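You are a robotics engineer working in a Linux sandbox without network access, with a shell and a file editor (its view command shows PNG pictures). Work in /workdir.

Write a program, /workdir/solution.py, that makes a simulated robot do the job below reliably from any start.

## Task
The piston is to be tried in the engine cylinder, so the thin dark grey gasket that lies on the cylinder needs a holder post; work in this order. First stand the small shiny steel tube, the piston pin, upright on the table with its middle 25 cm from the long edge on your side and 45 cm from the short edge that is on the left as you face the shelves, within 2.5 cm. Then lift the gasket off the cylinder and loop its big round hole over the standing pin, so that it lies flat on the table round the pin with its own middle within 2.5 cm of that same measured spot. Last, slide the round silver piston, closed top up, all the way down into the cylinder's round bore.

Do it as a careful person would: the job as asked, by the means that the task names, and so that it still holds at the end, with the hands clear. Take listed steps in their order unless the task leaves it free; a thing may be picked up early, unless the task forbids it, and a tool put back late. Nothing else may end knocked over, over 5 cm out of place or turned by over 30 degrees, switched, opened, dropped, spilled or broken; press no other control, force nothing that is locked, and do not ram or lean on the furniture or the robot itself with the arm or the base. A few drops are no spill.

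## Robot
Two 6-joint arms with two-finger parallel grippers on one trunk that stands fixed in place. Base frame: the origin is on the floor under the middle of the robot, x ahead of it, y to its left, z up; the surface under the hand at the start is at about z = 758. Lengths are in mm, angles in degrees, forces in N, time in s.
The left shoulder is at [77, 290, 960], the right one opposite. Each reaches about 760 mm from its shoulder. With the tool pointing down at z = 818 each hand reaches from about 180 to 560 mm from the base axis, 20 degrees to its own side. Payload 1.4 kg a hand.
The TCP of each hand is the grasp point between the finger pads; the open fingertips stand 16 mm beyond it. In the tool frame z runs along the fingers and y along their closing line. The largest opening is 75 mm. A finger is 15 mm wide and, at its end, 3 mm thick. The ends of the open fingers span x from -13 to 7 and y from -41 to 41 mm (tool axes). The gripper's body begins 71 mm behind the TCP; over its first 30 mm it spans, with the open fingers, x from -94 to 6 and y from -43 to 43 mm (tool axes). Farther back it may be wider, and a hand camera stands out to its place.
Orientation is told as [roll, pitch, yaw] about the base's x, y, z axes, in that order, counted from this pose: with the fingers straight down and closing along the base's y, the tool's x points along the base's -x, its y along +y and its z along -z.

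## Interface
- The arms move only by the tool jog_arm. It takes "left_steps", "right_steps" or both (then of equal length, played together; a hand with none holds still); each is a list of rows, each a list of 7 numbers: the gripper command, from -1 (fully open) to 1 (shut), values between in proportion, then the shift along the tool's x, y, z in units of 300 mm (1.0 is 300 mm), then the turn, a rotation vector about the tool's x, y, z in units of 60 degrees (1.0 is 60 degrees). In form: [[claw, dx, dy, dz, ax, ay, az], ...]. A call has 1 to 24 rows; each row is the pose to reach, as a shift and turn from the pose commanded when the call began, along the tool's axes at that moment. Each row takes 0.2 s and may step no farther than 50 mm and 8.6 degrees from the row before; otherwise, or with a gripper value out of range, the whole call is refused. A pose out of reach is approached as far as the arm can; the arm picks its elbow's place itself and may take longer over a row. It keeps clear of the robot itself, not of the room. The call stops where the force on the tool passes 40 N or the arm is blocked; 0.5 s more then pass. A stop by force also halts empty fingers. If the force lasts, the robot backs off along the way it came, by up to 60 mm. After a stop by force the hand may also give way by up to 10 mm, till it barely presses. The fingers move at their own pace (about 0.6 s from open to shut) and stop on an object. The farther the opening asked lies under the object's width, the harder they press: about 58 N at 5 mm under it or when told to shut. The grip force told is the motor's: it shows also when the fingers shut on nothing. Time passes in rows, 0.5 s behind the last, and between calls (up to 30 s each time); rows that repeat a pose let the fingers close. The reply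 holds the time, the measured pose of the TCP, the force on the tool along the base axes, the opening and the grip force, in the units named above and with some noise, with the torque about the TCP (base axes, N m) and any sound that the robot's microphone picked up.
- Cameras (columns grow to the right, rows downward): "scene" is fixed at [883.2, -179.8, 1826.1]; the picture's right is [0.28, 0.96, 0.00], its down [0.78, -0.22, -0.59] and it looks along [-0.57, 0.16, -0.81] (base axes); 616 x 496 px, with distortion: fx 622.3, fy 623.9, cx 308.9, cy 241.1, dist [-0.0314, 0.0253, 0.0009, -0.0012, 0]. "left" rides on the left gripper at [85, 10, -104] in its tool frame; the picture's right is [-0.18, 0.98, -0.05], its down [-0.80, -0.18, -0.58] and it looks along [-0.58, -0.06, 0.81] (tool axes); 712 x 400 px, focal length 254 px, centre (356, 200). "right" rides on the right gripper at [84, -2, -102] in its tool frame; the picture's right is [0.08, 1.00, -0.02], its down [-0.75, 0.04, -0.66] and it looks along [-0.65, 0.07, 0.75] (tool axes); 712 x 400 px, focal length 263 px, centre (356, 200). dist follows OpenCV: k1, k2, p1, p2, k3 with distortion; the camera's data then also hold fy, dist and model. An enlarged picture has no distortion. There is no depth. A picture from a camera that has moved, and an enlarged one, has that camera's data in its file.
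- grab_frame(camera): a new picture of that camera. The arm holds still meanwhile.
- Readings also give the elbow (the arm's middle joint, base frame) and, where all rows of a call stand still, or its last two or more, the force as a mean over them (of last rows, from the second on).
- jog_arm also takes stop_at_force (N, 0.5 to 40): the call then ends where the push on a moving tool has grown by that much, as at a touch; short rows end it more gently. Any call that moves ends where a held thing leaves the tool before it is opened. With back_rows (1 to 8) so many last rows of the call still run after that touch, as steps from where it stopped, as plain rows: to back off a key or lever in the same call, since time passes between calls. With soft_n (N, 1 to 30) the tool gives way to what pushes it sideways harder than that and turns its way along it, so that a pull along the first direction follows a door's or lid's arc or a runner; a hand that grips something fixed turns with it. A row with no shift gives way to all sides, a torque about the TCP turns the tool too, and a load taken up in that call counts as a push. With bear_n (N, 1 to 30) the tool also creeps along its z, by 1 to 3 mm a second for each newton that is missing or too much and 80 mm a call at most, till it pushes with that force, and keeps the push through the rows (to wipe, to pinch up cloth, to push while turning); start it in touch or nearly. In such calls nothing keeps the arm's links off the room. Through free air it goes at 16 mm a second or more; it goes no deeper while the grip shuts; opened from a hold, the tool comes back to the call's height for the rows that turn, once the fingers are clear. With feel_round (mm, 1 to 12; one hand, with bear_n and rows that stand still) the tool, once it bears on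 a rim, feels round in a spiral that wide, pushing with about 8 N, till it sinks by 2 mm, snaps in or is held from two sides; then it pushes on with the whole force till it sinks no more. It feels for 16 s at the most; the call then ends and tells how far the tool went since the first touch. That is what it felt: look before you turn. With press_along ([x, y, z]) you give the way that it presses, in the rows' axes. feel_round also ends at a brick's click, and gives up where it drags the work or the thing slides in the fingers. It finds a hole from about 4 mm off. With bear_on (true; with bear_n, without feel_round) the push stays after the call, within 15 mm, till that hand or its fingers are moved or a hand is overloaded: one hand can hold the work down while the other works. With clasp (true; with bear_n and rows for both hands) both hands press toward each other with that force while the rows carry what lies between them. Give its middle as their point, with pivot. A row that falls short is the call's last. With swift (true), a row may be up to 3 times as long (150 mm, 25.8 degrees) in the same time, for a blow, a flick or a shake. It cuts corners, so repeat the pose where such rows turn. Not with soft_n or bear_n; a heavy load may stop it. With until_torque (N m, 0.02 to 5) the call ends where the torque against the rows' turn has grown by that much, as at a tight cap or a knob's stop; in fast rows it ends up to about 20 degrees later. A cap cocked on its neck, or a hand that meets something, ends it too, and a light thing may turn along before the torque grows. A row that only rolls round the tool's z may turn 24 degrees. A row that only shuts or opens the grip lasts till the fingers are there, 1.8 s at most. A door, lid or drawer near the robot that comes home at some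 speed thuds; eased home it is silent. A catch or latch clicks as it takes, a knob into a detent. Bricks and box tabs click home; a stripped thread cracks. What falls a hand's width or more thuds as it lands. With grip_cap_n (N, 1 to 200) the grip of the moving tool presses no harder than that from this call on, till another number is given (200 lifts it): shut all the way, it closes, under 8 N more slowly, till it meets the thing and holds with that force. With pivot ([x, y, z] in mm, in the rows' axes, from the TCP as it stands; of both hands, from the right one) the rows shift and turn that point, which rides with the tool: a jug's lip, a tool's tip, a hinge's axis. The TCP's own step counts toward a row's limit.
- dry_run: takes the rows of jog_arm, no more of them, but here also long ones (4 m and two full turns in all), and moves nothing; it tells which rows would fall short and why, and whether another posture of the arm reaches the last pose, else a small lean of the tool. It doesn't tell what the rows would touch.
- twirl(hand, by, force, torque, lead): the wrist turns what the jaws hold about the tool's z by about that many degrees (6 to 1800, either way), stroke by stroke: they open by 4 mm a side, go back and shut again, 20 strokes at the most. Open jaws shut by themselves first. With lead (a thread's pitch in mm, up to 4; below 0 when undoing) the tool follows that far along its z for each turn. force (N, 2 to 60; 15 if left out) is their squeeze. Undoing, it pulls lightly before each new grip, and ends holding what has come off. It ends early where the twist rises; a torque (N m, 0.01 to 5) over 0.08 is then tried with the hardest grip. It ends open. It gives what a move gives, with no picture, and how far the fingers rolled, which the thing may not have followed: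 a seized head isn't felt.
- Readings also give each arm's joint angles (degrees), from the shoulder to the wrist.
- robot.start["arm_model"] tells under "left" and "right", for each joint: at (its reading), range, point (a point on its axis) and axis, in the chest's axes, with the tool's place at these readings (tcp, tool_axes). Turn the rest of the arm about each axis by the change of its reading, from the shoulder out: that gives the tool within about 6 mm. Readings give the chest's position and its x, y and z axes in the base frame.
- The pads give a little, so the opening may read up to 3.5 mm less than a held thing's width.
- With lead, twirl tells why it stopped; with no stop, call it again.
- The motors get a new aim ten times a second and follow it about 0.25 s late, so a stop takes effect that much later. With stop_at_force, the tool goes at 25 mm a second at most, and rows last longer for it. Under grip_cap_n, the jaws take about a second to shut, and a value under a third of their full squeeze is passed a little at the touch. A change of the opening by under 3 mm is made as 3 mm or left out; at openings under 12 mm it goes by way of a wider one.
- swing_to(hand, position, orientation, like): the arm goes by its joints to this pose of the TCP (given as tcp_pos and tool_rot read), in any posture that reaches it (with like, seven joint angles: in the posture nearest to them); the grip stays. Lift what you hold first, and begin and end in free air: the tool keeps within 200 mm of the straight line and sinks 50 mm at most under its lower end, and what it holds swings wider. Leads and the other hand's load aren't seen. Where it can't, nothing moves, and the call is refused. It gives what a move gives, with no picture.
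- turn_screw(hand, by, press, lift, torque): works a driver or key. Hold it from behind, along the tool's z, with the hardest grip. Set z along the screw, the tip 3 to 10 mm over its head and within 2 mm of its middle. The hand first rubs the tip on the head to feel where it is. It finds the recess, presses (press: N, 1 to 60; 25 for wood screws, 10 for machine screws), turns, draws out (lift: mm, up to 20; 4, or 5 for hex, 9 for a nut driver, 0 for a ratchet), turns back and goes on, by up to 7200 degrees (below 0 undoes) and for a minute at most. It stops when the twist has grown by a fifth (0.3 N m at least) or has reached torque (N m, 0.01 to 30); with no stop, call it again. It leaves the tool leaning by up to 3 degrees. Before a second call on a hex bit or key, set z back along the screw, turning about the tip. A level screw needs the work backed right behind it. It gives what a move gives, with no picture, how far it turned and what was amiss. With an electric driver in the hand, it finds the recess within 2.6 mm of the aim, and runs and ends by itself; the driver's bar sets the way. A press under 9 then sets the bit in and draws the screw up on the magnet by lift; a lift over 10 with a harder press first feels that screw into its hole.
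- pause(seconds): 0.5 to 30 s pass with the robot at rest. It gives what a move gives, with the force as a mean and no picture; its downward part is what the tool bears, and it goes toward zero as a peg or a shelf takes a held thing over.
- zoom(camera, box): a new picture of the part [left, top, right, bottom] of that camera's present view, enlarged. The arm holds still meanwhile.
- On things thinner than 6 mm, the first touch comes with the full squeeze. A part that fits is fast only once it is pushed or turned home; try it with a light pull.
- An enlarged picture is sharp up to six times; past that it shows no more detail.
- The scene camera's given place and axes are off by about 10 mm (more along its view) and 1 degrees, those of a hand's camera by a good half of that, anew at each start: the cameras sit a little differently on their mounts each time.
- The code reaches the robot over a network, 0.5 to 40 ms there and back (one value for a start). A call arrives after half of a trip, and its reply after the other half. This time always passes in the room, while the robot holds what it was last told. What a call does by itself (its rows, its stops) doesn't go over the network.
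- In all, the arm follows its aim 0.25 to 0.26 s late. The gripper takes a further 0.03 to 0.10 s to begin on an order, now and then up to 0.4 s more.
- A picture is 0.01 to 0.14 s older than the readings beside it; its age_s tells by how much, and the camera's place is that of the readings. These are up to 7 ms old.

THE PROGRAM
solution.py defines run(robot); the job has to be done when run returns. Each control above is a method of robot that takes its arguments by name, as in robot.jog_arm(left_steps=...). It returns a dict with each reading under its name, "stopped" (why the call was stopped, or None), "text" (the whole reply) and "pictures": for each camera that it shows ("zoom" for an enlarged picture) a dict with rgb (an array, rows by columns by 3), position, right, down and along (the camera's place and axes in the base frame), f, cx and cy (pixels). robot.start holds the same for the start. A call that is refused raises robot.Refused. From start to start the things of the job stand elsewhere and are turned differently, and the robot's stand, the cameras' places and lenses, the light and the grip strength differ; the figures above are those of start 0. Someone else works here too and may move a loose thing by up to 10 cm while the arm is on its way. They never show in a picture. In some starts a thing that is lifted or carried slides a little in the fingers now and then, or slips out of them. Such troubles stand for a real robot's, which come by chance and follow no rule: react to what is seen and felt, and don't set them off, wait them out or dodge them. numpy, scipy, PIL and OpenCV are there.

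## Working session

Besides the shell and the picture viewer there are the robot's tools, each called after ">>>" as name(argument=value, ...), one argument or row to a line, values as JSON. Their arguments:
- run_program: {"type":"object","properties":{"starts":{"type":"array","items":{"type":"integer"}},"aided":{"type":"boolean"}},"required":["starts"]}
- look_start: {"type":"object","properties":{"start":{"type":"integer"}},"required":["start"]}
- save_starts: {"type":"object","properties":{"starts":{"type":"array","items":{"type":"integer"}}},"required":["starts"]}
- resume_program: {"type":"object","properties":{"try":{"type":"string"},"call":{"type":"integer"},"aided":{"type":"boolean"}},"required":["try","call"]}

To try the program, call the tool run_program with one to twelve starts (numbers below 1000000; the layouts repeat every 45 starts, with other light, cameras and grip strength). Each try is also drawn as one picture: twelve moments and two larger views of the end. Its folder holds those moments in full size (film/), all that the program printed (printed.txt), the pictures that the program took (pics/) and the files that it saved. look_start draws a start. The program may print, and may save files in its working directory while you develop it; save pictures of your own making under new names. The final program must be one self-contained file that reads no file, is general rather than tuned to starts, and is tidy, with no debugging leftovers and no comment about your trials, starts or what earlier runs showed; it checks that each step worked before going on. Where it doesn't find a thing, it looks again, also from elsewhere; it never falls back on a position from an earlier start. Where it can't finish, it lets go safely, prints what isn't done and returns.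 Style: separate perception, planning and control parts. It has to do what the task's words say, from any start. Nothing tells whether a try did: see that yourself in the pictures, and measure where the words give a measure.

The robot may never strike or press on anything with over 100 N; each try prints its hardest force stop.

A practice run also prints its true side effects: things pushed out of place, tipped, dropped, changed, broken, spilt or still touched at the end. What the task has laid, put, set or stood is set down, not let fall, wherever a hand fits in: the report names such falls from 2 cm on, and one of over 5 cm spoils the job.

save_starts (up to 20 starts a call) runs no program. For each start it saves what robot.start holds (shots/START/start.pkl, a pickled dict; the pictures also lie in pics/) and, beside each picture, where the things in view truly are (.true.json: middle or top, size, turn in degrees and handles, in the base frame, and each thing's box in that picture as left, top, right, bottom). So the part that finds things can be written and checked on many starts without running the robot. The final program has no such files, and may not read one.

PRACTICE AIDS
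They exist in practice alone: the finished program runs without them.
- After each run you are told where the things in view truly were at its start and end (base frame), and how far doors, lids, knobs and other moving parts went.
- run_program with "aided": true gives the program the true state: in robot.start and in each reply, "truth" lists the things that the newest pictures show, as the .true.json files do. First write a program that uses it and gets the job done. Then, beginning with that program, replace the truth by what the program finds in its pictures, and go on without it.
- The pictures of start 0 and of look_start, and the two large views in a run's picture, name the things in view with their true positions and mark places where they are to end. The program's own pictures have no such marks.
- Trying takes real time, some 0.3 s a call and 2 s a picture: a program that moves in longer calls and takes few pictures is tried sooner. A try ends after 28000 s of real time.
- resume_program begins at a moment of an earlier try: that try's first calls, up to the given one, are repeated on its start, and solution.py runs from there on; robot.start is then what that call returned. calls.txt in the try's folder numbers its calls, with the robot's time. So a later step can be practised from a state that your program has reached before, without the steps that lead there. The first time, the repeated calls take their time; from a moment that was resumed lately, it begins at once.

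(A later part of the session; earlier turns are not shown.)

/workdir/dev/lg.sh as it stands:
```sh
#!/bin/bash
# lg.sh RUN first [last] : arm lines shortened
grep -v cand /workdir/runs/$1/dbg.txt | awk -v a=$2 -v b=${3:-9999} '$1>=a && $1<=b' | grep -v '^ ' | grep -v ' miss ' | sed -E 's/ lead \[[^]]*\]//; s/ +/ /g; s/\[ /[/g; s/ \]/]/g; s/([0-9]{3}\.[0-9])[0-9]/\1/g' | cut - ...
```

>>> run_program(
  starts=[1,2,3,4,5,6,7,8,9,10,17,29],
  aided=true,
)

```text
start 1: the program ran to its end; ended at 596 s after 313 calls; force stops 0; side effects: cylinder was pushed out of place; picture: runs/029_start1/film.png
truly, at the start (base frame, mm): wrist pin middle [534.0, 172.0, 790.0], turned 7.0 degrees; folding table top top [652.0, -284.0, 767.0], turned -89.0 degrees; steel head gasket middle [414.0, -117.0, 839.0], turned -89.0 degrees; piston middle [221.0, -44.0, 787.0], turned 81.0 degrees; cylinder bore top [414.0, -102.0, 767.0], turned -101.0 degrees; engine cylinder middle [414.0, -105.0, 802.0], turned -89.0 degrees; cylinder stud middle [587.0, 508.0, 771.0], turned -86.0 degrees; cylinder stud middle [587.0, 546.0, 771.0], turned -90.0 degrees; cylinder stud middle [593.0, 526.0, 771.0], turned -88.0 degrees; cylinder stud middle [593.0, 565.0, 771.0], turned -92.0 degrees; head nut middle [683.0, -40.0, 771.0], turned -57.0 degrees; head nut middle [654.0, 87.0, 771.0], turned 27.0 degrees
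truly, at the end (base frame, mm): wrist pin middle [413.0, -91.0, 774.0], turned 125.0 degrees; folding table top top [652.0, -284.0, 767.0], turned -89.0 degrees; steel head gasket middle [408.0, -61.0, 767.0], turned 65.0 degrees; piston middle [404.0, -190.0, 787.0], turned 34.0 degrees; engine cylinder middle [404.0, -194.0, 802.0], turned -93.0 degrees; head nut middle [683.0, -40.0, 771.0], turned -57.0 degrees; head nut middle [654.0, 87.0, 771.0], turned 27.0 degrees; head nut middle [723.0, -14.0, 771.0], turned 95.0 degrees; head nut middle [751.0, 47.0, 775.0], turned -72.0 degrees; short socket middle [598.0, -431.0, 781.0], turned -135.0 degrees; parts cleaner can middle [693.0, -408.0, 857.0], turned -14.0 degrees; steel rule middle [584.0, -489.0, 768.0], turned -163.0 degrees
truly, parts that move: small torque wrench setting grip turns from 0 (shut) to 270 (open) degrees: 0 at the start, 0 to 0 on the way, 0 at the end
Looking again: the piston is not where it was.
Looking again: the piston is not in the bore.
Looking again: the gasket is out of sight.
Looking again: the left arm finds no free way.
Looking again: the left arm finds no free way.
Looking again: the left arm finds no free way.
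Looking again: the left arm finds no free way.
Looking again: the left arm finds no free way.
Looking again: the left arm finds no free way.
Looking again: the left arm finds no free way.
Looking again: the left arm finds no free way.
Looking again: the left arm finds no free way.
Looking again: the left arm finds no free way.
Looking again: the left arm finds no free way.
Looking again: the left arm finds no free way.
Looking again: the left arm finds no free way.
Looking again: the left arm finds no free way.
Not done: stand the pin on the spot; loop the gasket over the pin; slide the piston into the bore.

start 2: the program ran to its end; ended at 650 s after 360 calls; force stops 0; side effects: the hand isn't clear of piston; picture: runs/029_start2/film.png
truly, at the start (base frame, mm): wrist pin middle [601.0, 271.0, 789.0], turned -133.0 degrees; folding table top top [640.0, -211.0, 767.0], turned -87.0 degrees; steel head gasket middle [495.0, -17.0, 835.0], turned -87.0 degrees; piston middle [270.0, 47.0, 786.0], turned 162.0 degrees; cylinder bore top [494.0, -2.0, 768.0], turned -99.0 degrees; engine cylinder middle [495.0, -5.0, 801.0], turned -87.0 degrees; cylinder stud middle [543.0, 576.0, 771.0], turned -84.0 degrees; cylinder stud middle [541.0, 615.0, 771.0], turned -88.0 degrees; cylinder stud middle [548.0, 597.0, 771.0], turned -86.0 degrees; cylinder stud middle [546.0, 636.0, 771.0], turned -90.0 degrees
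truly, at the end (base frame, mm): 
Looking again: the fingers have not closed on the gasket.
Looking again: the piston does not enter the bore.
Looking again: the right arm cannot reach along its way.
Looking again: the right arm finds no free way.
Looking again: the right arm finds no free way.
Looking again: the right arm finds no free way.
Looking again: the right arm finds no free way.
Looking again: the right arm finds no free way.
Looking again: the right arm finds no free way.
Looking again: the right arm finds no free way.
Looking again: the right arm finds no free way.
Looking again: the right arm finds no free way.
Looking again: the right arm finds no free way.
Looking again: the right arm finds no free way.
Looking again: the right arm finds no free way.
Looking again: the right arm finds no free way.
Looking again: the right arm finds no free way.
Looking again: the right arm finds no free way.
Not done: stand the pin on the spot; loop the gasket over the pin; slide the piston into the bore.

start 3: the program ran to its end; ended at 1154 s after 639 calls; force stops 0; side effects: none; picture: runs/029_start3/film.png
truly, at the start (base frame, mm): wrist pin middle [568.0, 140.0, 788.0], turned 146.0 degrees; folding table top top [656.0, -358.0, 764.0], turned -95.0 degrees; steel head gasket middle [499.0, -175.0, 831.0], turned -95.0 degrees; piston middle [274.0, -42.0, 783.0], turned 51.0 degrees; cylinder bore top [500.0, -160.0, 765.0], turned -107.0 degrees; engine cylinder middle [500.0, -163.0, 797.0], turned -95.0 degrees
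truly, at the end (base frame, mm): wrist pin middle [487.0, 117.0, 788.0], turned 140.0 degrees; folding table top top [656.0, -358.0, 764.0], turned -95.0 degrees; steel head gasket middle [428.0, -76.0, 765.0], turned -130.0 degrees; piston middle [274.0, -42.0, 783.0], turned 51.0 degrees; cylinder bore top [501.0, -160.0, 765.0], turned -107.0 degrees; short socket middle [567.0, -509.0, 778.0], turned -149.0 degrees
truly, parts that move: small torque wrench setting grip turns from 0 (shut) to 270 (open) degrees: 0 at the start, 0 to 0 on the way, 0 at the end
Looking again: the right arm stopped (stopped in row 4 (right hand): the held thing left the tool; the commanded pose is now the measured one).
Looking again: the right arm stopped (stopped in row 6 (right hand): the held thing left the tool; the commanded pose is now the measured one).
Looking again: the right arm stopped (stopped in row 7 (right hand): the held thing left the tool; the commanded pose is now the measured one).
Looking again: the fingers do not get round the gasket.
Looking again: the fingers do not get round the gasket.
Looking again: the fingers do not get round the gasket.
Looking again: the fingers do not get round the gasket.
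Looking again: the fingers do not get round the gasket.
Looking again: the fingers do not get round the gasket.
Looking again: the fingers do not get round the gasket.
Looking again: the fingers do not get round the gasket.
Looking again: the fingers do not get round the gasket.
Looking again: the fingers do not get round the gasket.
Looking again: the fingers do not get round the gasket.
Looking again: the fingers do not get round the gasket.
Looking again: the fingers do not get round the gasket.
Looking again: the left arm stopped (stopped in row 3 (left hand): the held thing left the tool; the commanded pose is now the measured one).
Looking again: the fingers have not closed on the gasket.
Looking again: the left arm stopped (stopped in row 1 (left hand): the held thing left the tool; the commanded pose is now the measured one).
Not done: loop the gasket over the pin; slide the piston into the bore.

start 4: the program ran to its end; ended at 374 s after 194 calls; force stops 0; side effects: none; picture: runs/029_start4/film.png
truly, at the start (base frame, mm): wrist pin middle [728.0, 71.0, 777.0], turned 168.0 degrees; folding table top top [610.0, -339.0, 754.0], turned -96.0 degrees; steel head gasket middle [570.0, -163.0, 828.0], turned -96.0 degrees; piston middle [408.0, -41.0, 775.0], turned 124.0 degrees; cylinder bore top [572.0, -148.0, 754.0], turned -108.0 degrees; engine cylinder middle [572.0, -152.0, 790.0], turned -96.0 degrees; cylinder stud middle [641.0, 454.0, 758.0], turned -93.0 degrees; cylinder stud middle [645.0, 494.0, 758.0], turned -97.0 degrees; cylinder stud middle [649.0, 474.0, 758.0], turned -95.0 degrees; short socket middle [564.0, -416.0, 768.0], turned -86.0 degrees; cylinder stud middle [653.0, 512.0, 758.0], turned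 -99.0 degrees
truly, at the end (base frame, mm): wrist pin middle [455.0, 139.0, 777.0], turned 162.0 degrees; folding table top top [610.0, -339.0, 754.0], turned -96.0 degrees; steel head gasket middle [456.0, 136.0, 755.0], turned -66.0 degrees; piston middle [572.0, -148.0, 775.0], turned 103.0 degrees; cylinder bore top [572.0, -148.0, 754.0], turned -108.0 degrees; steel rule middle [536.0, -515.0, 755.0], turned 176.0 degrees; small torque wrench setting grip middle [459.0, -711.0, 771.0], turned to 0.0 degrees (shut 0.0, open 270.0); can lid middle [636.0, -467.0, 936.0], turned -21.0 degrees; short socket middle [564.0, -416.0, 768.0], turned -86.0 degrees; small ratchet middle [575.0, -560.0, 764.0], turned -167.0 degrees; parts cleaner can middle [636.0, -467.0, 844.0], turned -21.0 degrees; taper punch middle [567.0, -640.0, 761.0], turned 110.0 degrees
truly, parts that move: small torque wrench setting grip turns from 0 (shut) to 270 (open) degrees: 0 at the start, 0 to 0 on the way, 0 at the end
The job is done.

start 5: the program ran to its end; ended at 1225 s after 735 calls; force stops 0; side effects: none; picture: runs/029_start5/film.png
truly, at the start (base frame, mm): wrist pin middle [633.0, 35.0, 786.0], turned -96.0 degrees; folding table top top [665.0, -264.0, 761.0], turned -89.0 degrees; steel head gasket middle [607.0, -97.0, 832.0], turned -89.0 degrees; piston middle [433.0, -142.0, 781.0], turned 64.0 degrees; cylinder bore top [607.0, -81.0, 762.0], turned -101.0 degrees; engine cylinder middle [607.0, -84.0, 796.0], turned -89.0 degrees
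truly, at the end (base frame, mm): wrist pin middle [478.0, 172.0, 770.0], turned -118.0 degrees; folding table top top [665.0, -264.0, 761.0], turned -89.0 degrees; steel head gasket middle [457.0, 165.0, 762.0], turned -56.0 degrees; piston middle [433.0, -142.0, 781.0], turned 64.0 degrees; cylinder bore top [607.0, -81.0, 762.0], turned -101.0 degrees
truly, parts that move: small torque wrench setting grip turns from 0 (shut) to 270 (open) degrees: 0 at the start, 0 to 0 on the way, 0 at the end
Looking again: the right arm stopped (stopped in row 5 (right hand): the held thing left the tool; the commanded pose is now the measured one).
Looking again: the right arm stopped (stopped in row 11 (right hand): the held thing left the tool; the commanded pose is now the measured one).
Looking again: the fingers do not get round the gasket.
Looking again: the fingers do not get round the gasket.
Looking again: the fingers do not get round the gasket.
Looking again: the fingers do not get round the gasket.
Looking again: the fingers do not get round the gasket.
Looking again: the left arm stopped (stopped in row 14 (left hand): the held thing left the tool; the commanded pose is now the measured one).
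Looking again: the fingers do not get round the gasket.
Looking again: the fingers do not get round the gasket.
Looking again: the fingers do not get round the gasket.
Looking again: the fingers do not get round the gasket.
Looking again: the gasket is not where it was.
Looking again: the pin is not to be found.
Looking again: the pin is not to be found.
Looking again: the pin is not to be found.
Looking again: the pin is not to be found.
Looking again: the pin is not to be found.
Looking again: the pin is not to be found.
Not done: stand the pin on the spot; loop the gasket over the pin; slide the piston into the bore.

start 6: the program ran to its end; ended at 433 s after 240 calls; force stops 0; side effects: none; picture: runs/029_start6/film.png
truly, at the start (base frame, mm): wrist pin middle [643.0, 97.0, 785.0], turned -174.0 degrees; folding table top top [653.0, -293.0, 762.0], turned -90.0 degrees; steel head gasket middle [518.0, -88.0, 829.0], turned -90.0 degrees; piston middle [272.0, -107.0, 781.0], turned -47.0 degrees; cylinder bore top [518.0, -72.0, 762.0], turned -102.0 degrees; engine cylinder middle [518.0, -75.0, 795.0], turned -90.0 degrees; short socket middle [591.0, -447.0, 776.0], turned -81.0 degrees; cylinder stud middle [595.0, 500.0, 766.0], turned -87.0 degrees; cylinder stud middle [595.0, 538.0, 766.0], turned -91.0 degrees; cylinder stud middle [601.0, 518.0, 766.0], turned -89.0 degrees; can lid middle [693.0, -417.0, 944.0], turned -15.0 degrees; cylinder stud middle [601.0, 558.0, 766.0], turned -93.0 degrees; parts cleaner can middle [693.0, -417.0, 852.0], turned -15.0 degrees; steel rule middle [599.0, -476.0, 763.0], turned -178.0 degrees
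truly, at the end (base frame, mm): wrist pin middle [447.0, 164.0, 785.0], turned -175.0 degrees; folding table top top [653.0, -293.0, 762.0], turned -90.0 degrees; steel head gasket middle [443.0, 158.0, 763.0], turned -115.0 degrees; piston middle [518.0, -72.0, 781.0], turned -63.0 degrees; cylinder stud middle [595.0, 500.0, 766.0], turned -87.0 degrees; short socket middle [591.0, -447.0, 776.0], turned -81.0 degrees; cylinder stud middle [595.0, 538.0, 766.0], turned -91.0 degrees; small torque wrench setting grip middle [545.0, -680.0, 779.0], turned to 0.0 degrees (shut 0.0, open 270.0); cylinder stud middle [601.0, 518.0, 766.0], turned -89.0 degrees
truly, parts that move: small torque wrench setting grip turns from 0 (shut) to 270 (open) degrees: 0 at the start, 0 to 0 on the way, 0 at the end
Looking again: the fingers have not closed on the gasket.
The job is done.

start 7: the program ran to its end; ended at 1756 s after 1020 calls; force stops 0; side effects: piston on the floor; picture: runs/029_start7/film.png
truly, at the start (base frame, mm): wrist pin middle [559.0, 77.0, 786.0], turned -150.0 degrees; steel head gasket middle [504.0, -45.0, 831.0], turned -48.0 degrees; piston middle [428.0, -216.0, 783.0], turned 31.0 degrees; cylinder bore top [493.0, -33.0, 765.0], turned -60.0 degrees; spark plug middle [407.0, 474.0, 837.0], turned 28.0 degrees; cylinder stud middle [243.0, 556.0, 768.0], turned -45.0 degrees; cylinder stud middle [233.0, 575.0, 768.0], turned -47.0 degrees; cylinder head middle [421.0, 480.0, 797.0], turned 28.0 degrees; cylinder stud middle [216.0, 586.0, 768.0], turned -49.0 degrees; cylinder stud middle [207.0, 604.0, 768.0], turned -51.0 degrees; engine cylinder middle [495.0, -35.0, 797.0], turned -48.0 degrees; lube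 dish middle [446.0, 663.0, 786.0], turned -42.0 degrees; head nut middle [573.0, 304.0, 768.0], turned -60.0 degrees; nut dish middle [657.0, 426.0, 786.0], turned -60.0 degrees
truly, at the end (base frame, mm): wrist pin middle [347.0, 208.0, 786.0], turned -144.0 degrees; steel head gasket middle [345.0, 201.0, 765.0], turned -153.0 degrees; piston middle [748.0, -454.0, 35.0], turned 13.0 degrees; cylinder stud middle [243.0, 556.0, 768.0], turned -45.0 degrees; cylinder head middle [421.0, 480.0, 797.0], turned 28.0 degrees
Looking again: the fingers do not get round the gasket.
Looking again: the fingers do not get round the gasket.
Looking again: the fingers do not get round the gasket.
Looking again: the right arm stopped (stopped in row 5 (right hand): the held thing left the tool; the commanded pose is now the measured one).
Looking again: the piston is not where it was.
Looking again: the right arm stopped (stopped in row 9 (right hand): the held thing left the tool; the commanded pose is now the measured one).
Looking again: the piston is not to be found.
Looking again: the piston is not to be found.
Looking again: the piston is not to be found.
Looking again: the piston is not to be found.
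Looking again: the piston is not to be found.
Looking again: the piston is not to be found.
Looking again: the piston is not to be found.
Looking again: the piston is not to be found.
Looking again: the piston is not to be found.
Looking again: the piston is not to be found.
Looking again: the piston is not to be found.
Not done: slide the piston into the bore.

start 8: the program ran to its end; ended at 1844 s after 991 calls; force stops 0; side effects: cylinder was pushed out of place; picture: runs/029_start8/film.png
truly, at the start (base frame, mm): wrist pin middle [670.0, 195.0, 785.0], turned 144.0 degrees; folding table top top [676.0, -278.0, 763.0], turned -90.0 degrees; steel head gasket middle [639.0, -108.0, 832.0], turned -90.0 degrees; piston middle [435.0, -16.0, 782.0], turned 121.0 degrees; engine cylinder middle [639.0, -96.0, 797.0], turned -90.0 degrees
truly, at the end (base frame, mm): wrist pin middle [635.0, -31.0, 770.0], turned 125.0 degrees; folding table top top [676.0, -278.0, 763.0], turned -90.0 degrees; steel head gasket middle [633.0, -44.0, 764.0], turned 166.0 degrees; piston middle [542.0, -90.0, 782.0], turned 141.0 degrees
truly, parts that move: small torque wrench setting grip turns from 0 (shut) to 270 (open) degrees: 0 at the start, 0 to 0 on the way, 0 at the end
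Looking again: the gasket does not slide.
Looking again: the gasket does not slide.
Looking again: the gasket does not slide.
Looking again: the gasket does not slide.
Looking again: the right arm stopped (stopped in row 21 (right hand): the held thing left the tool; the commanded pose is now the measured one).
Looking again: the piston does not enter the bore.
Looking again: the gasket is not where it was.
Looking again: the gasket is not where it was.
Looking again: the gasket is not where it was.
Looking again: the gasket is not where it was.
Looking again: the gasket is not where it was.
Looking again: the gasket is not where it was.
Looking again: the gasket is out of sight.
Looking again: the pin is not to be found.
Looking again: the pin is not to be found.
Looking again: the pin is not to be found.
Looking again: the pin is not to be found.
Looking again: the pin is not to be found.
Looking again: the pin is not to be found.
Not done: stand the pin on the spot; loop the gasket over the pin; slide the piston into the bore.

start 9: the program ran to its end; ended at 1209 s after 610 calls; force stops 0; side effects: none; picture: runs/029_start9/film.png
truly, at the start (base frame, mm): wrist pin middle [518.0, 128.0, 784.0], turned -164.0 degrees; folding table top top [625.0, -284.0, 761.0], turned -94.0 degrees; steel head gasket middle [451.0, -101.0, 834.0], turned -94.0 degrees; piston middle [273.0, -184.0, 781.0], turned -97.0 degrees; cylinder bore top [452.0, -86.0, 761.0], turned -106.0 degrees; engine cylinder middle [451.0, -90.0, 797.0], turned -94.0 degrees; cylinder stud middle [624.0, 511.0, 764.0], turned -91.0 degrees; cylinder stud middle [626.0, 548.0, 764.0], turned -95.0 degrees; cylinder stud middle [631.0, 530.0, 764.0], turned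 -93.0 degrees; cylinder stud middle [634.0, 567.0, 764.0], turned -97.0 degrees
truly, at the end (base frame, mm): wrist pin middle [442.0, 192.0, 784.0], turned -161.0 degrees; folding table top top [625.0, -284.0, 761.0], turned -94.0 degrees; steel head gasket middle [454.0, 191.0, 761.0], turned -84.0 degrees; piston middle [451.0, -86.0, 781.0], turned -147.0 degrees; cylinder bore top [451.0, -86.0, 761.0], turned -106.0 degrees; steel rule middle [517.0, -414.0, 762.0], turned -137.0 degrees; small torque wrench setting grip middle [489.0, -662.0, 778.0], turned to 0.0 degrees (shut 0.0, open 270.0); short socket middle [550.0, -431.0, 775.0], turned -140.0 degrees; can lid middle [655.0, -411.0, 943.0], turned -19.0 degrees; small ratchet middle [599.0, -506.0, 771.0], turned -165.0 degrees
truly, parts that move: small torque wrench setting grip turns from 0 (shut) to 270 (open) degrees: 0 at the start, 0 to 0 on the way, 0 at the end
Looking again: the fingers have not closed on the gasket.
Looking again: the piston does not enter the bore.
Looking again: the piston does not enter the bore.
Looking again: the piston does not enter the bore.
Looking again: the fingers have not closed on the gasket.
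Looking again: the fingers have not closed on the gasket.
The job is done.

start 10: the program ran to its end; ended at 1252 s after 771 calls; force stops 0; side effects: none; picture: runs/029_start10/film.png
truly, at the start (base frame, mm): wrist pin middle [570.0, 122.0, 779.0], turned 70.0 degrees; folding table top top [561.0, -366.0, 756.0], turned -97.0 degrees; steel head gasket middle [539.0, -193.0, 824.0], turned -97.0 degrees; piston middle [413.0, -22.0, 775.0], turned 128.0 degrees; cylinder bore top [540.0, -178.0, 756.0], turned -109.0 degrees; engine cylinder middle [540.0, -181.0, 790.0], turned -97.0 degrees; cylinder stud middle [593.0, 428.0, 760.0], turned -94.0 degrees; short socket middle [515.0, -452.0, 770.0], turned -118.0 degrees; cylinder stud middle [597.0, 466.0, 760.0], turned -98.0 degrees; cylinder stud middle [601.0, 445.0, 760.0], turned -96.0 degrees; can lid middle [587.0, -494.0, 939.0], turned -22.0 degrees; cylinder stud middle [606.0, 485.0, 760.0], turned -100.0 degrees; parts cleaner can middle [587.0, -494.0, 846.0], turned -22.0 degrees; steel rule middle [448.0, -550.0, 757.0], turned 177.0 degrees
truly, at the end (base frame, mm): wrist pin middle [401.0, 116.0, 779.0], turned 61.0 degrees; folding table top top [561.0, -366.0, 756.0], turned -97.0 degrees; steel head gasket middle [400.0, 105.0, 757.0], turned -119.0 degrees; piston middle [397.0, -9.0, 788.0], turned -62.0 degrees; cylinder bore top [540.0, -178.0, 756.0], turned -109.0 degrees; steel rule middle [448.0, -550.0, 757.0], turned 177.0 degrees; can lid middle [587.0, -494.0, 939.0], turned -22.0 degrees; short socket middle [515.0, -452.0, 770.0], turned -118.0 degrees; small ratchet middle [526.0, -587.0, 766.0], turned -167.0 degrees; parts cleaner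 can middle [587.0, -494.0, 846.0], turned -22.0 degrees; small torque wrench setting grip middle [410.0, -739.0, 773.0], turned to 0.0 degrees (shut 0.0, open 270.0); taper punch middle [518.0, -667.0, 763.0], turned 110.0 degrees
truly, parts that move: small torque wrench setting grip turns from 0 (shut) to 270 (open) degrees: 0 at the start, 0 to 0 on the way, 0 at the end
Looking again: the piston is not where it was.
Looking again: the right arm stopped (stopped in row 19 (right hand): the held thing left the tool; the commanded pose is now the measured one).
Looking again: the left arm stopped (stopped in row 6 (left hand): the held thing left the tool; the commanded pose is now the measured one).
Looking again: the fingers have not closed on the gasket.
Looking again: the fingers do not get round the gasket.
Looking again: the fingers do not get round the gasket.
Looking again: the piston is not to be found.
Looking again: the piston is not to be found.
Looking again: the piston is not to be found.
Not done: slide the piston into the bore.

start 17: the program ran to its end; ended at 401 s after 211 calls; force stops 0; side effects: none; picture: runs/029_start17/film.png
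truly, at the start (base frame, mm): wrist pin middle [612.0, 130.0, 788.0], turned -179.0 degrees; folding table top top [666.0, -313.0, 766.0], turned -90.0 degrees; steel head gasket middle [583.0, -143.0, 839.0], turned -90.0 degrees; piston middle [371.0, -154.0, 787.0], turned 113.0 degrees; cylinder bore top [583.0, -127.0, 766.0], turned -102.0 degrees; engine cylinder middle [583.0, -131.0, 802.0], turned -90.0 degrees; cylinder stud middle [614.0, 479.0, 770.0], turned -87.0 degrees; cylinder stud middle [615.0, 519.0, 770.0], turned -91.0 degrees; cylinder stud middle [620.0, 498.0, 770.0], turned -89.0 degrees; cylinder stud middle [621.0, 538.0, 770.0], turned -93.0 degrees
truly, at the end (base frame, mm): 
The job is done.

start 29: the program ran to its end; ended at 262 s after 158 calls; force stops 0; side effects: none; picture: runs/029_start29/film.png
truly, at the start (base frame, mm): wrist pin middle [736.0, 45.0, 774.0], turned -173.0 degrees; folding table top top [646.0, -376.0, 752.0], turned -95.0 degrees; steel head gasket middle [602.0, -201.0, 820.0], turned -95.0 degrees; piston middle [429.0, -69.0, 771.0], turned -116.0 degrees; engine cylinder middle [603.0, -190.0, 786.0], turned -95.0 degrees
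truly, at the end (base frame, mm): wrist pin middle [736.0, 45.0, 774.0], turned -173.0 degrees; folding table top top [646.0, -376.0, 752.0], turned -95.0 degrees; steel head gasket middle [602.0, -201.0, 820.0], turned -95.0 degrees; piston middle [429.0, -69.0, 771.0], turned -116.0 degrees; cylinder bore top [604.0, -187.0, 753.0], turned -107.0 degrees; short socket middle [589.0, -479.0, 766.0], turned -71.0 degrees; steel rule middle [569.0, -576.0, 753.0], turned -162.0 degrees; can lid middle [675.0, -503.0, 935.0], turned -20.0 degrees
Looking again: no arm can move the pin.
Looking again: no arm can move the pin.
Looking again: no arm can move the pin.
Looking again: no arm can move the pin.
Looking again: no arm can move the pin.
Looking again: no arm can move the pin.
Looking again: no arm can move the pin.
Looking again: no arm can move the pin.
Looking again: no arm can move the pin.
Looking again: no arm can move the pin.
Looking again: no arm can move the pin.
Looking again: no arm can move the pin.
Looking again: no arm can move the pin.
Looking again: no arm can move the pin.
Looking again: no arm can move the pin.
Looking again: no arm can move the pin.
Looking again: no arm can move the pin.
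Looking again: no arm can move the pin.
Looking again: no arm can move the pin.
Looking again: no arm can move the pin.
Not done: stand the pin on the spot; loop the gasket over the pin; slide the piston into the bore.
```

```bash
cd /workdir; cat > dev/ev.sh <<'E'
#!/bin/bash
# ev.sh RUN first last [pattern]: events only, rounded
/workdir/dev/lg.sh $1 $2 $3 | grep -v '^[0-9]* [lr] ' | grep -E "${4:-.}" | sed -E "s/([0-9])\.0([],])/\1\2/g; s/([0-9]{3})\.[0-9]*/\1/g; s/; the commanded.*//; s/[',(){}]//g; s/TRUTH/T/"
E
chmod +x dev/ev.sh; for r in 1 2 3 4 5 6 7 8 9 10 17; do echo "== $r"; grep -h 'INSPECT gasket' runs/029_start$r/dbg.txt | sed -E 's/\[ */[/g; s/ +/ /g; s/ \]/]/g' | awk '{printf "%s:z%d s%s/%s  ", $1, $6, $(NF-1), $NF}' | cut -c1-330; echo; done
```

```text
== 1
75:z831 s0.88/0.59  121:z761 s0.95/0.83  153:z764 s0.95/0.86  240:z764 s0.92/0.86  260:z766 s0.93/0.86  

== 2
77:z828 s0.9/0.94  113:z828 s0.47/0.89  119:z828 s0.95/0.89  148:z761 s0.96/0.83  268:z764 s0.8/0.77  

== 3
74:z826 s0.84/0.79  115:z852 s0.13/0.11  121:z826 s0.88/0.78  149:z852 s0.1/0.05  155:z828 s0.87/0.78  183:z849 s0.07/0.08  193:z762 s0.63/0.52  221:z763 s0.83/0.78  253:z763 s0.85/0.76  279:z763 s0.84/0.75  306:z764 s0.88/0.8  339:z764 s0.9/0.8  366:z764 s0.87/0.77  393:z763 s0.87/0.77  427:z763 s0.87/0.77  453:z764 s0.8/0.78  

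== 4
83:z833 s0.88/0.88  129:z760 s0.94/0.71  186:z762 s0.89/0.73  

== 5
83:z830 s0.9/0.93  125:z855 s0.07/0.04  131:z830 s0.89/0.82  178:z858 s0.09/0.02  187:z829 s0.69/0.0  233:z756 s0.62/0.51  260:z761 s0.72/0.86  284:z761 s0.98/0.87  313:z763 s0.98/0.85  344:z763 s0.97/0.87  368:z765 s0.96/0.88  394:z821 s0.09/0.11  400:z761 s0.8/0.8  422:z760 s0.92/0.83  444:z760 s0.91/0.83  466:z759 s0.91/0.82 

== 6
82:z827 s0.82/0.78  127:z761 s0.91/0.78  180:z767 s0.91/0.79  210:z769 s0.92/0.8  232:z765 s0.87/0.78  

== 7
78:z826 s0.93/0.77  126:z760 s0.49/0.84  132:z760 s0.95/0.85  155:z760 s0.95/0.85  178:z762 s0.89/0.85  202:z766 s0.92/0.83  234:z764 s0.92/0.86  275:z765 s0.92/0.88  314:z765 s0.87/0.87  361:z765 s0.92/0.87  422:z764 s0.88/0.86  483:z765 s0.92/0.85  544:z764 s0.9/0.86  605:z765 s0.85/0.82  666:z765 s0.9/0.84  727:z765 s0.91/0.8

== 8
78:z828 s0.9/0.91  162:z828 s0.87/0.85  247:z827 s0.85/0.88  334:z829 s0.77/0.86  411:z829 s0.82/0.83  466:z870 s0.04/0.02  473:z759 s0.82/0.72  585:z769 s0.91/0.76  607:z770 s0.88/0.75  629:z770 s0.93/0.75  651:z770 s0.88/0.75  673:z770 s0.83/0.75  695:z769 s0.93/0.77  717:z768 s0.72/0.7  

== 9
75:z833 s0.93/0.88  113:z834 s0.48/0.91  119:z833 s0.91/0.89  151:z762 s0.93/0.85  273:z763 s0.92/0.84  378:z765 s0.94/0.85  504:z766 s0.93/0.84  525:z767 s0.4/0.71  531:z767 s0.77/0.75  552:z763 s0.91/0.82  602:z765 s0.91/0.82  

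== 10
74:z828 s0.88/0.8  123:z761 s0.92/0.86  156:z766 s0.75/0.82  187:z764 s0.93/0.82  238:z766 s0.83/0.81  270:z766 s0.9/0.83  302:z767 s0.89/0.82  334:z766 s0.91/0.82  360:z818 s0.12/0.14  366:z767 s0.9/0.75  387:z763 s0.89/0.74  410:z763 s0.88/0.77  432:z765 s0.9/0.77  463:z764 s0.92/0.81  529:z766 s0.9/0.82  561:z764 s0.93/0.82  

== 17
79:z832 s0.92/0.92  125:z761 s0.93/0.86  203:z760 s0.93/0.87  
```

```bash
cd /workdir && for r in 3 5 7 8 10; do echo "== $r"; for c in $(grep 'left the tool' runs/029_start$r/dbg.txt | grep -v SETBACK | cut -d' ' -f1 | head -3); do dev/lg.sh 029_start$r $((c-4)) $c | grep -v TRUTH | sed -E 's/ F \[[^]]*\]//; s/\(.*//' | cut -c1-150; echo; done; done
```

```text
== 3
92 r 171.8 [516.9 -80.77 825.6] w 31.1 0.0 
93 r 173.9 [517.5 -80.75 825.5] w 16.2 16.6 
94 r 175.8 [514.4 -122.2 847.1] w 14.6 16.2 
95 HOLD gasket [1.21 0.66 2.14] 7.3 0.4 tilted [3.32 -2.88 7.2] [11.26 -5.55] 0.64
96 r 178.8 [514.8 -98.83 851.7] w 0.0 0.2 stopped in row 4 

126 r 233.2 [516.4 -80.92 826.8] w 31.1 0.1 
127 r 235.3 [515.8 -81.9 824.5] w 17.0 16.9 
128 r 237.3 [509.2 -124.4 846.6] w 15.4 16.5 
129 HOLD gasket [-0.4 0.96 -1.51] -3.9 0.38 tilted [6.87 -3.13 7.96] [14.76 -1.21] 0.66
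130 r 240.9 [512.5 -79.85 849.3] w 0.0 45.1 stopped in row 6 

160 r 295.0 [505.7 -67.17 826.1] w 31.1 0.1 
161 r 297.1 [507.4 -66.84 825.8] w 16.5 17.3 
162 r 299.1 [499.8 -109. 846.2] w 15.1 17.5 
163 HOLD gasket [2.34 0.31 -1.] -0.53 0.42 tilted [-5. 2.16 11.87] [16.39 -0.72] 0.8
164 r 302.6 [495.8 -62.55 848.8] w 0.0 0.0 stopped in row 7 

== 5
101 r 184.6 [554.7 -31.87 830.1] w 35.0 0.1 
102 r 186.9 [555.5 -32.08 829.6] w 16.8 16.9 
103 r 188.9 [592.1 -63.33 854.1] w 15.0 16.3 
104 HOLD gasket [-3.76 -2.53 0.65] -8.25 0.41 tilted [-5.63 -0.66 4.62] [14.48 0.98] 0.72
105 r 192.2 [568.7 -26.81 854.5] w 0.0 0.1 stopped in row 5 

156 r 274.4 [564.2 -16.62 826.2] w 35.0 0.0 
157 r 276.7 [564.9 -15.22 827.7] w 17.4 16.9 
158 r 278.7 [589.4 -53.36 846.8] w 17.4 16.6 
159 HOLD gasket [-1.05 3.1 -0.35] 2.6 0.84 tilted [-0.77 3.15 -0.35] [-0.14 -0.13] 0.83
160 r 282.2 [522.7 72.04 856.2] w 0.0 39.1 stopped in row 11 

374 l 615.8 [462.5 100.8 760.8] w 31.7 0.2 
375 l 617.9 [462.5 101.0 761.0] w 17.3 16.7 
376 l 619.9 [461.7 60.94 769.4] w 17.3 17.0 
377 HOLD gasket [3.77 2.62 0.57] 3.14 0.87 tilted [4.17 2.42 -0.13] [-0.84 -0.08] 0.93
378 l 624.2 [451.8 180.9 820.2] w 0.0 5.6 stopped in row 14 

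== 7
254 r 422.1 [428.3 -213.5 782.9] w 75.1 0.1 
255 r 423.8 [427.9 -213.8 782.1] w 61.9 51.2 
256 r 425.8 [430.8 -213. 777.0] w 61.9 51.9 
257 HOLD piston [0.32 -0.28 0.29] -0.4 0.89 tilted [0.13 -0.38 0.41] [0.05 0.33] 0.9
258 r 428.9 [434.6 -211.5 834.8] w 0.0 36.9 stopped in row 5 

340 r 554.3 [505.3 -250.2 783.4] w 75.1 0.1 
341 r 555.7 [505.0 -250.2 782.8] w 61.6 52.2 
342 r 557.6 [504.9 -249.7 778.3] w 61.6 51.8 
343 HOLD piston [0.01 0.06 -0.64] -0.06 0.87 tilted [0.15 0.06 -0.72] [-0.13 0.18] 0.87
344 SOUND heard thud, thud
344 r 561.9 [504.1 -203.4 841.6] w 0.0 35.8 stopped in row 9 

== 8
444 r 813.6 [583.9 -18.71 825.3] w 33.8 0.1 
445 r 815.8 [583.9 -18.73 825.4] w 16.9 19.3 
446 r 817.7 [608.2 -54.4 845.0] w 16.9 19.8 
447 HOLD gasket [-1.2 2.11 -0.61] 1.61 0.8 tilted [-3.43 2.72 -0.72] [-0.42 0.32] 0.71
448 r 823.9 [469.5 178.5 869.2] w 0.0 39.5 stopped in row 21 

== 10
217 r 392.4 [343.0 0.41 783.8] w 75.0 0.0 
218 r 393.8 [343.1 1.05 783.6] w 63.6 52.0 
219 r 395.7 [341.9 0.22 777.2] w 63.6 51.9 
220 HOLD piston [-0.02 -0.02 -0.42] 0.33 0.86 tilted [-0.01 -0. -0.43] [0.02 -0.03] 0.85
221 r 401.6 [482.3 -122.6 847.2] w 0.0 32.5 stopped in row 19 

340 l 575.2 [423.1 156.7 760.8] w 32.2 0.0 
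341 l 577.1 [422.9 156.8 760.7] w 17.2 17.6 
342 l 579.1 [396.1 120.8 777.2] w 17.2 17.3 
343 HOLD gasket [0.69 0.84 -1.08] -0.59 0.87 tilted [0.68 0.81 -1.07] [-0.14 -0.04] 0.86
344 l 581.6 [396.5 121.3 817.4] w 0.0 40.7 stopped in row 6 
```

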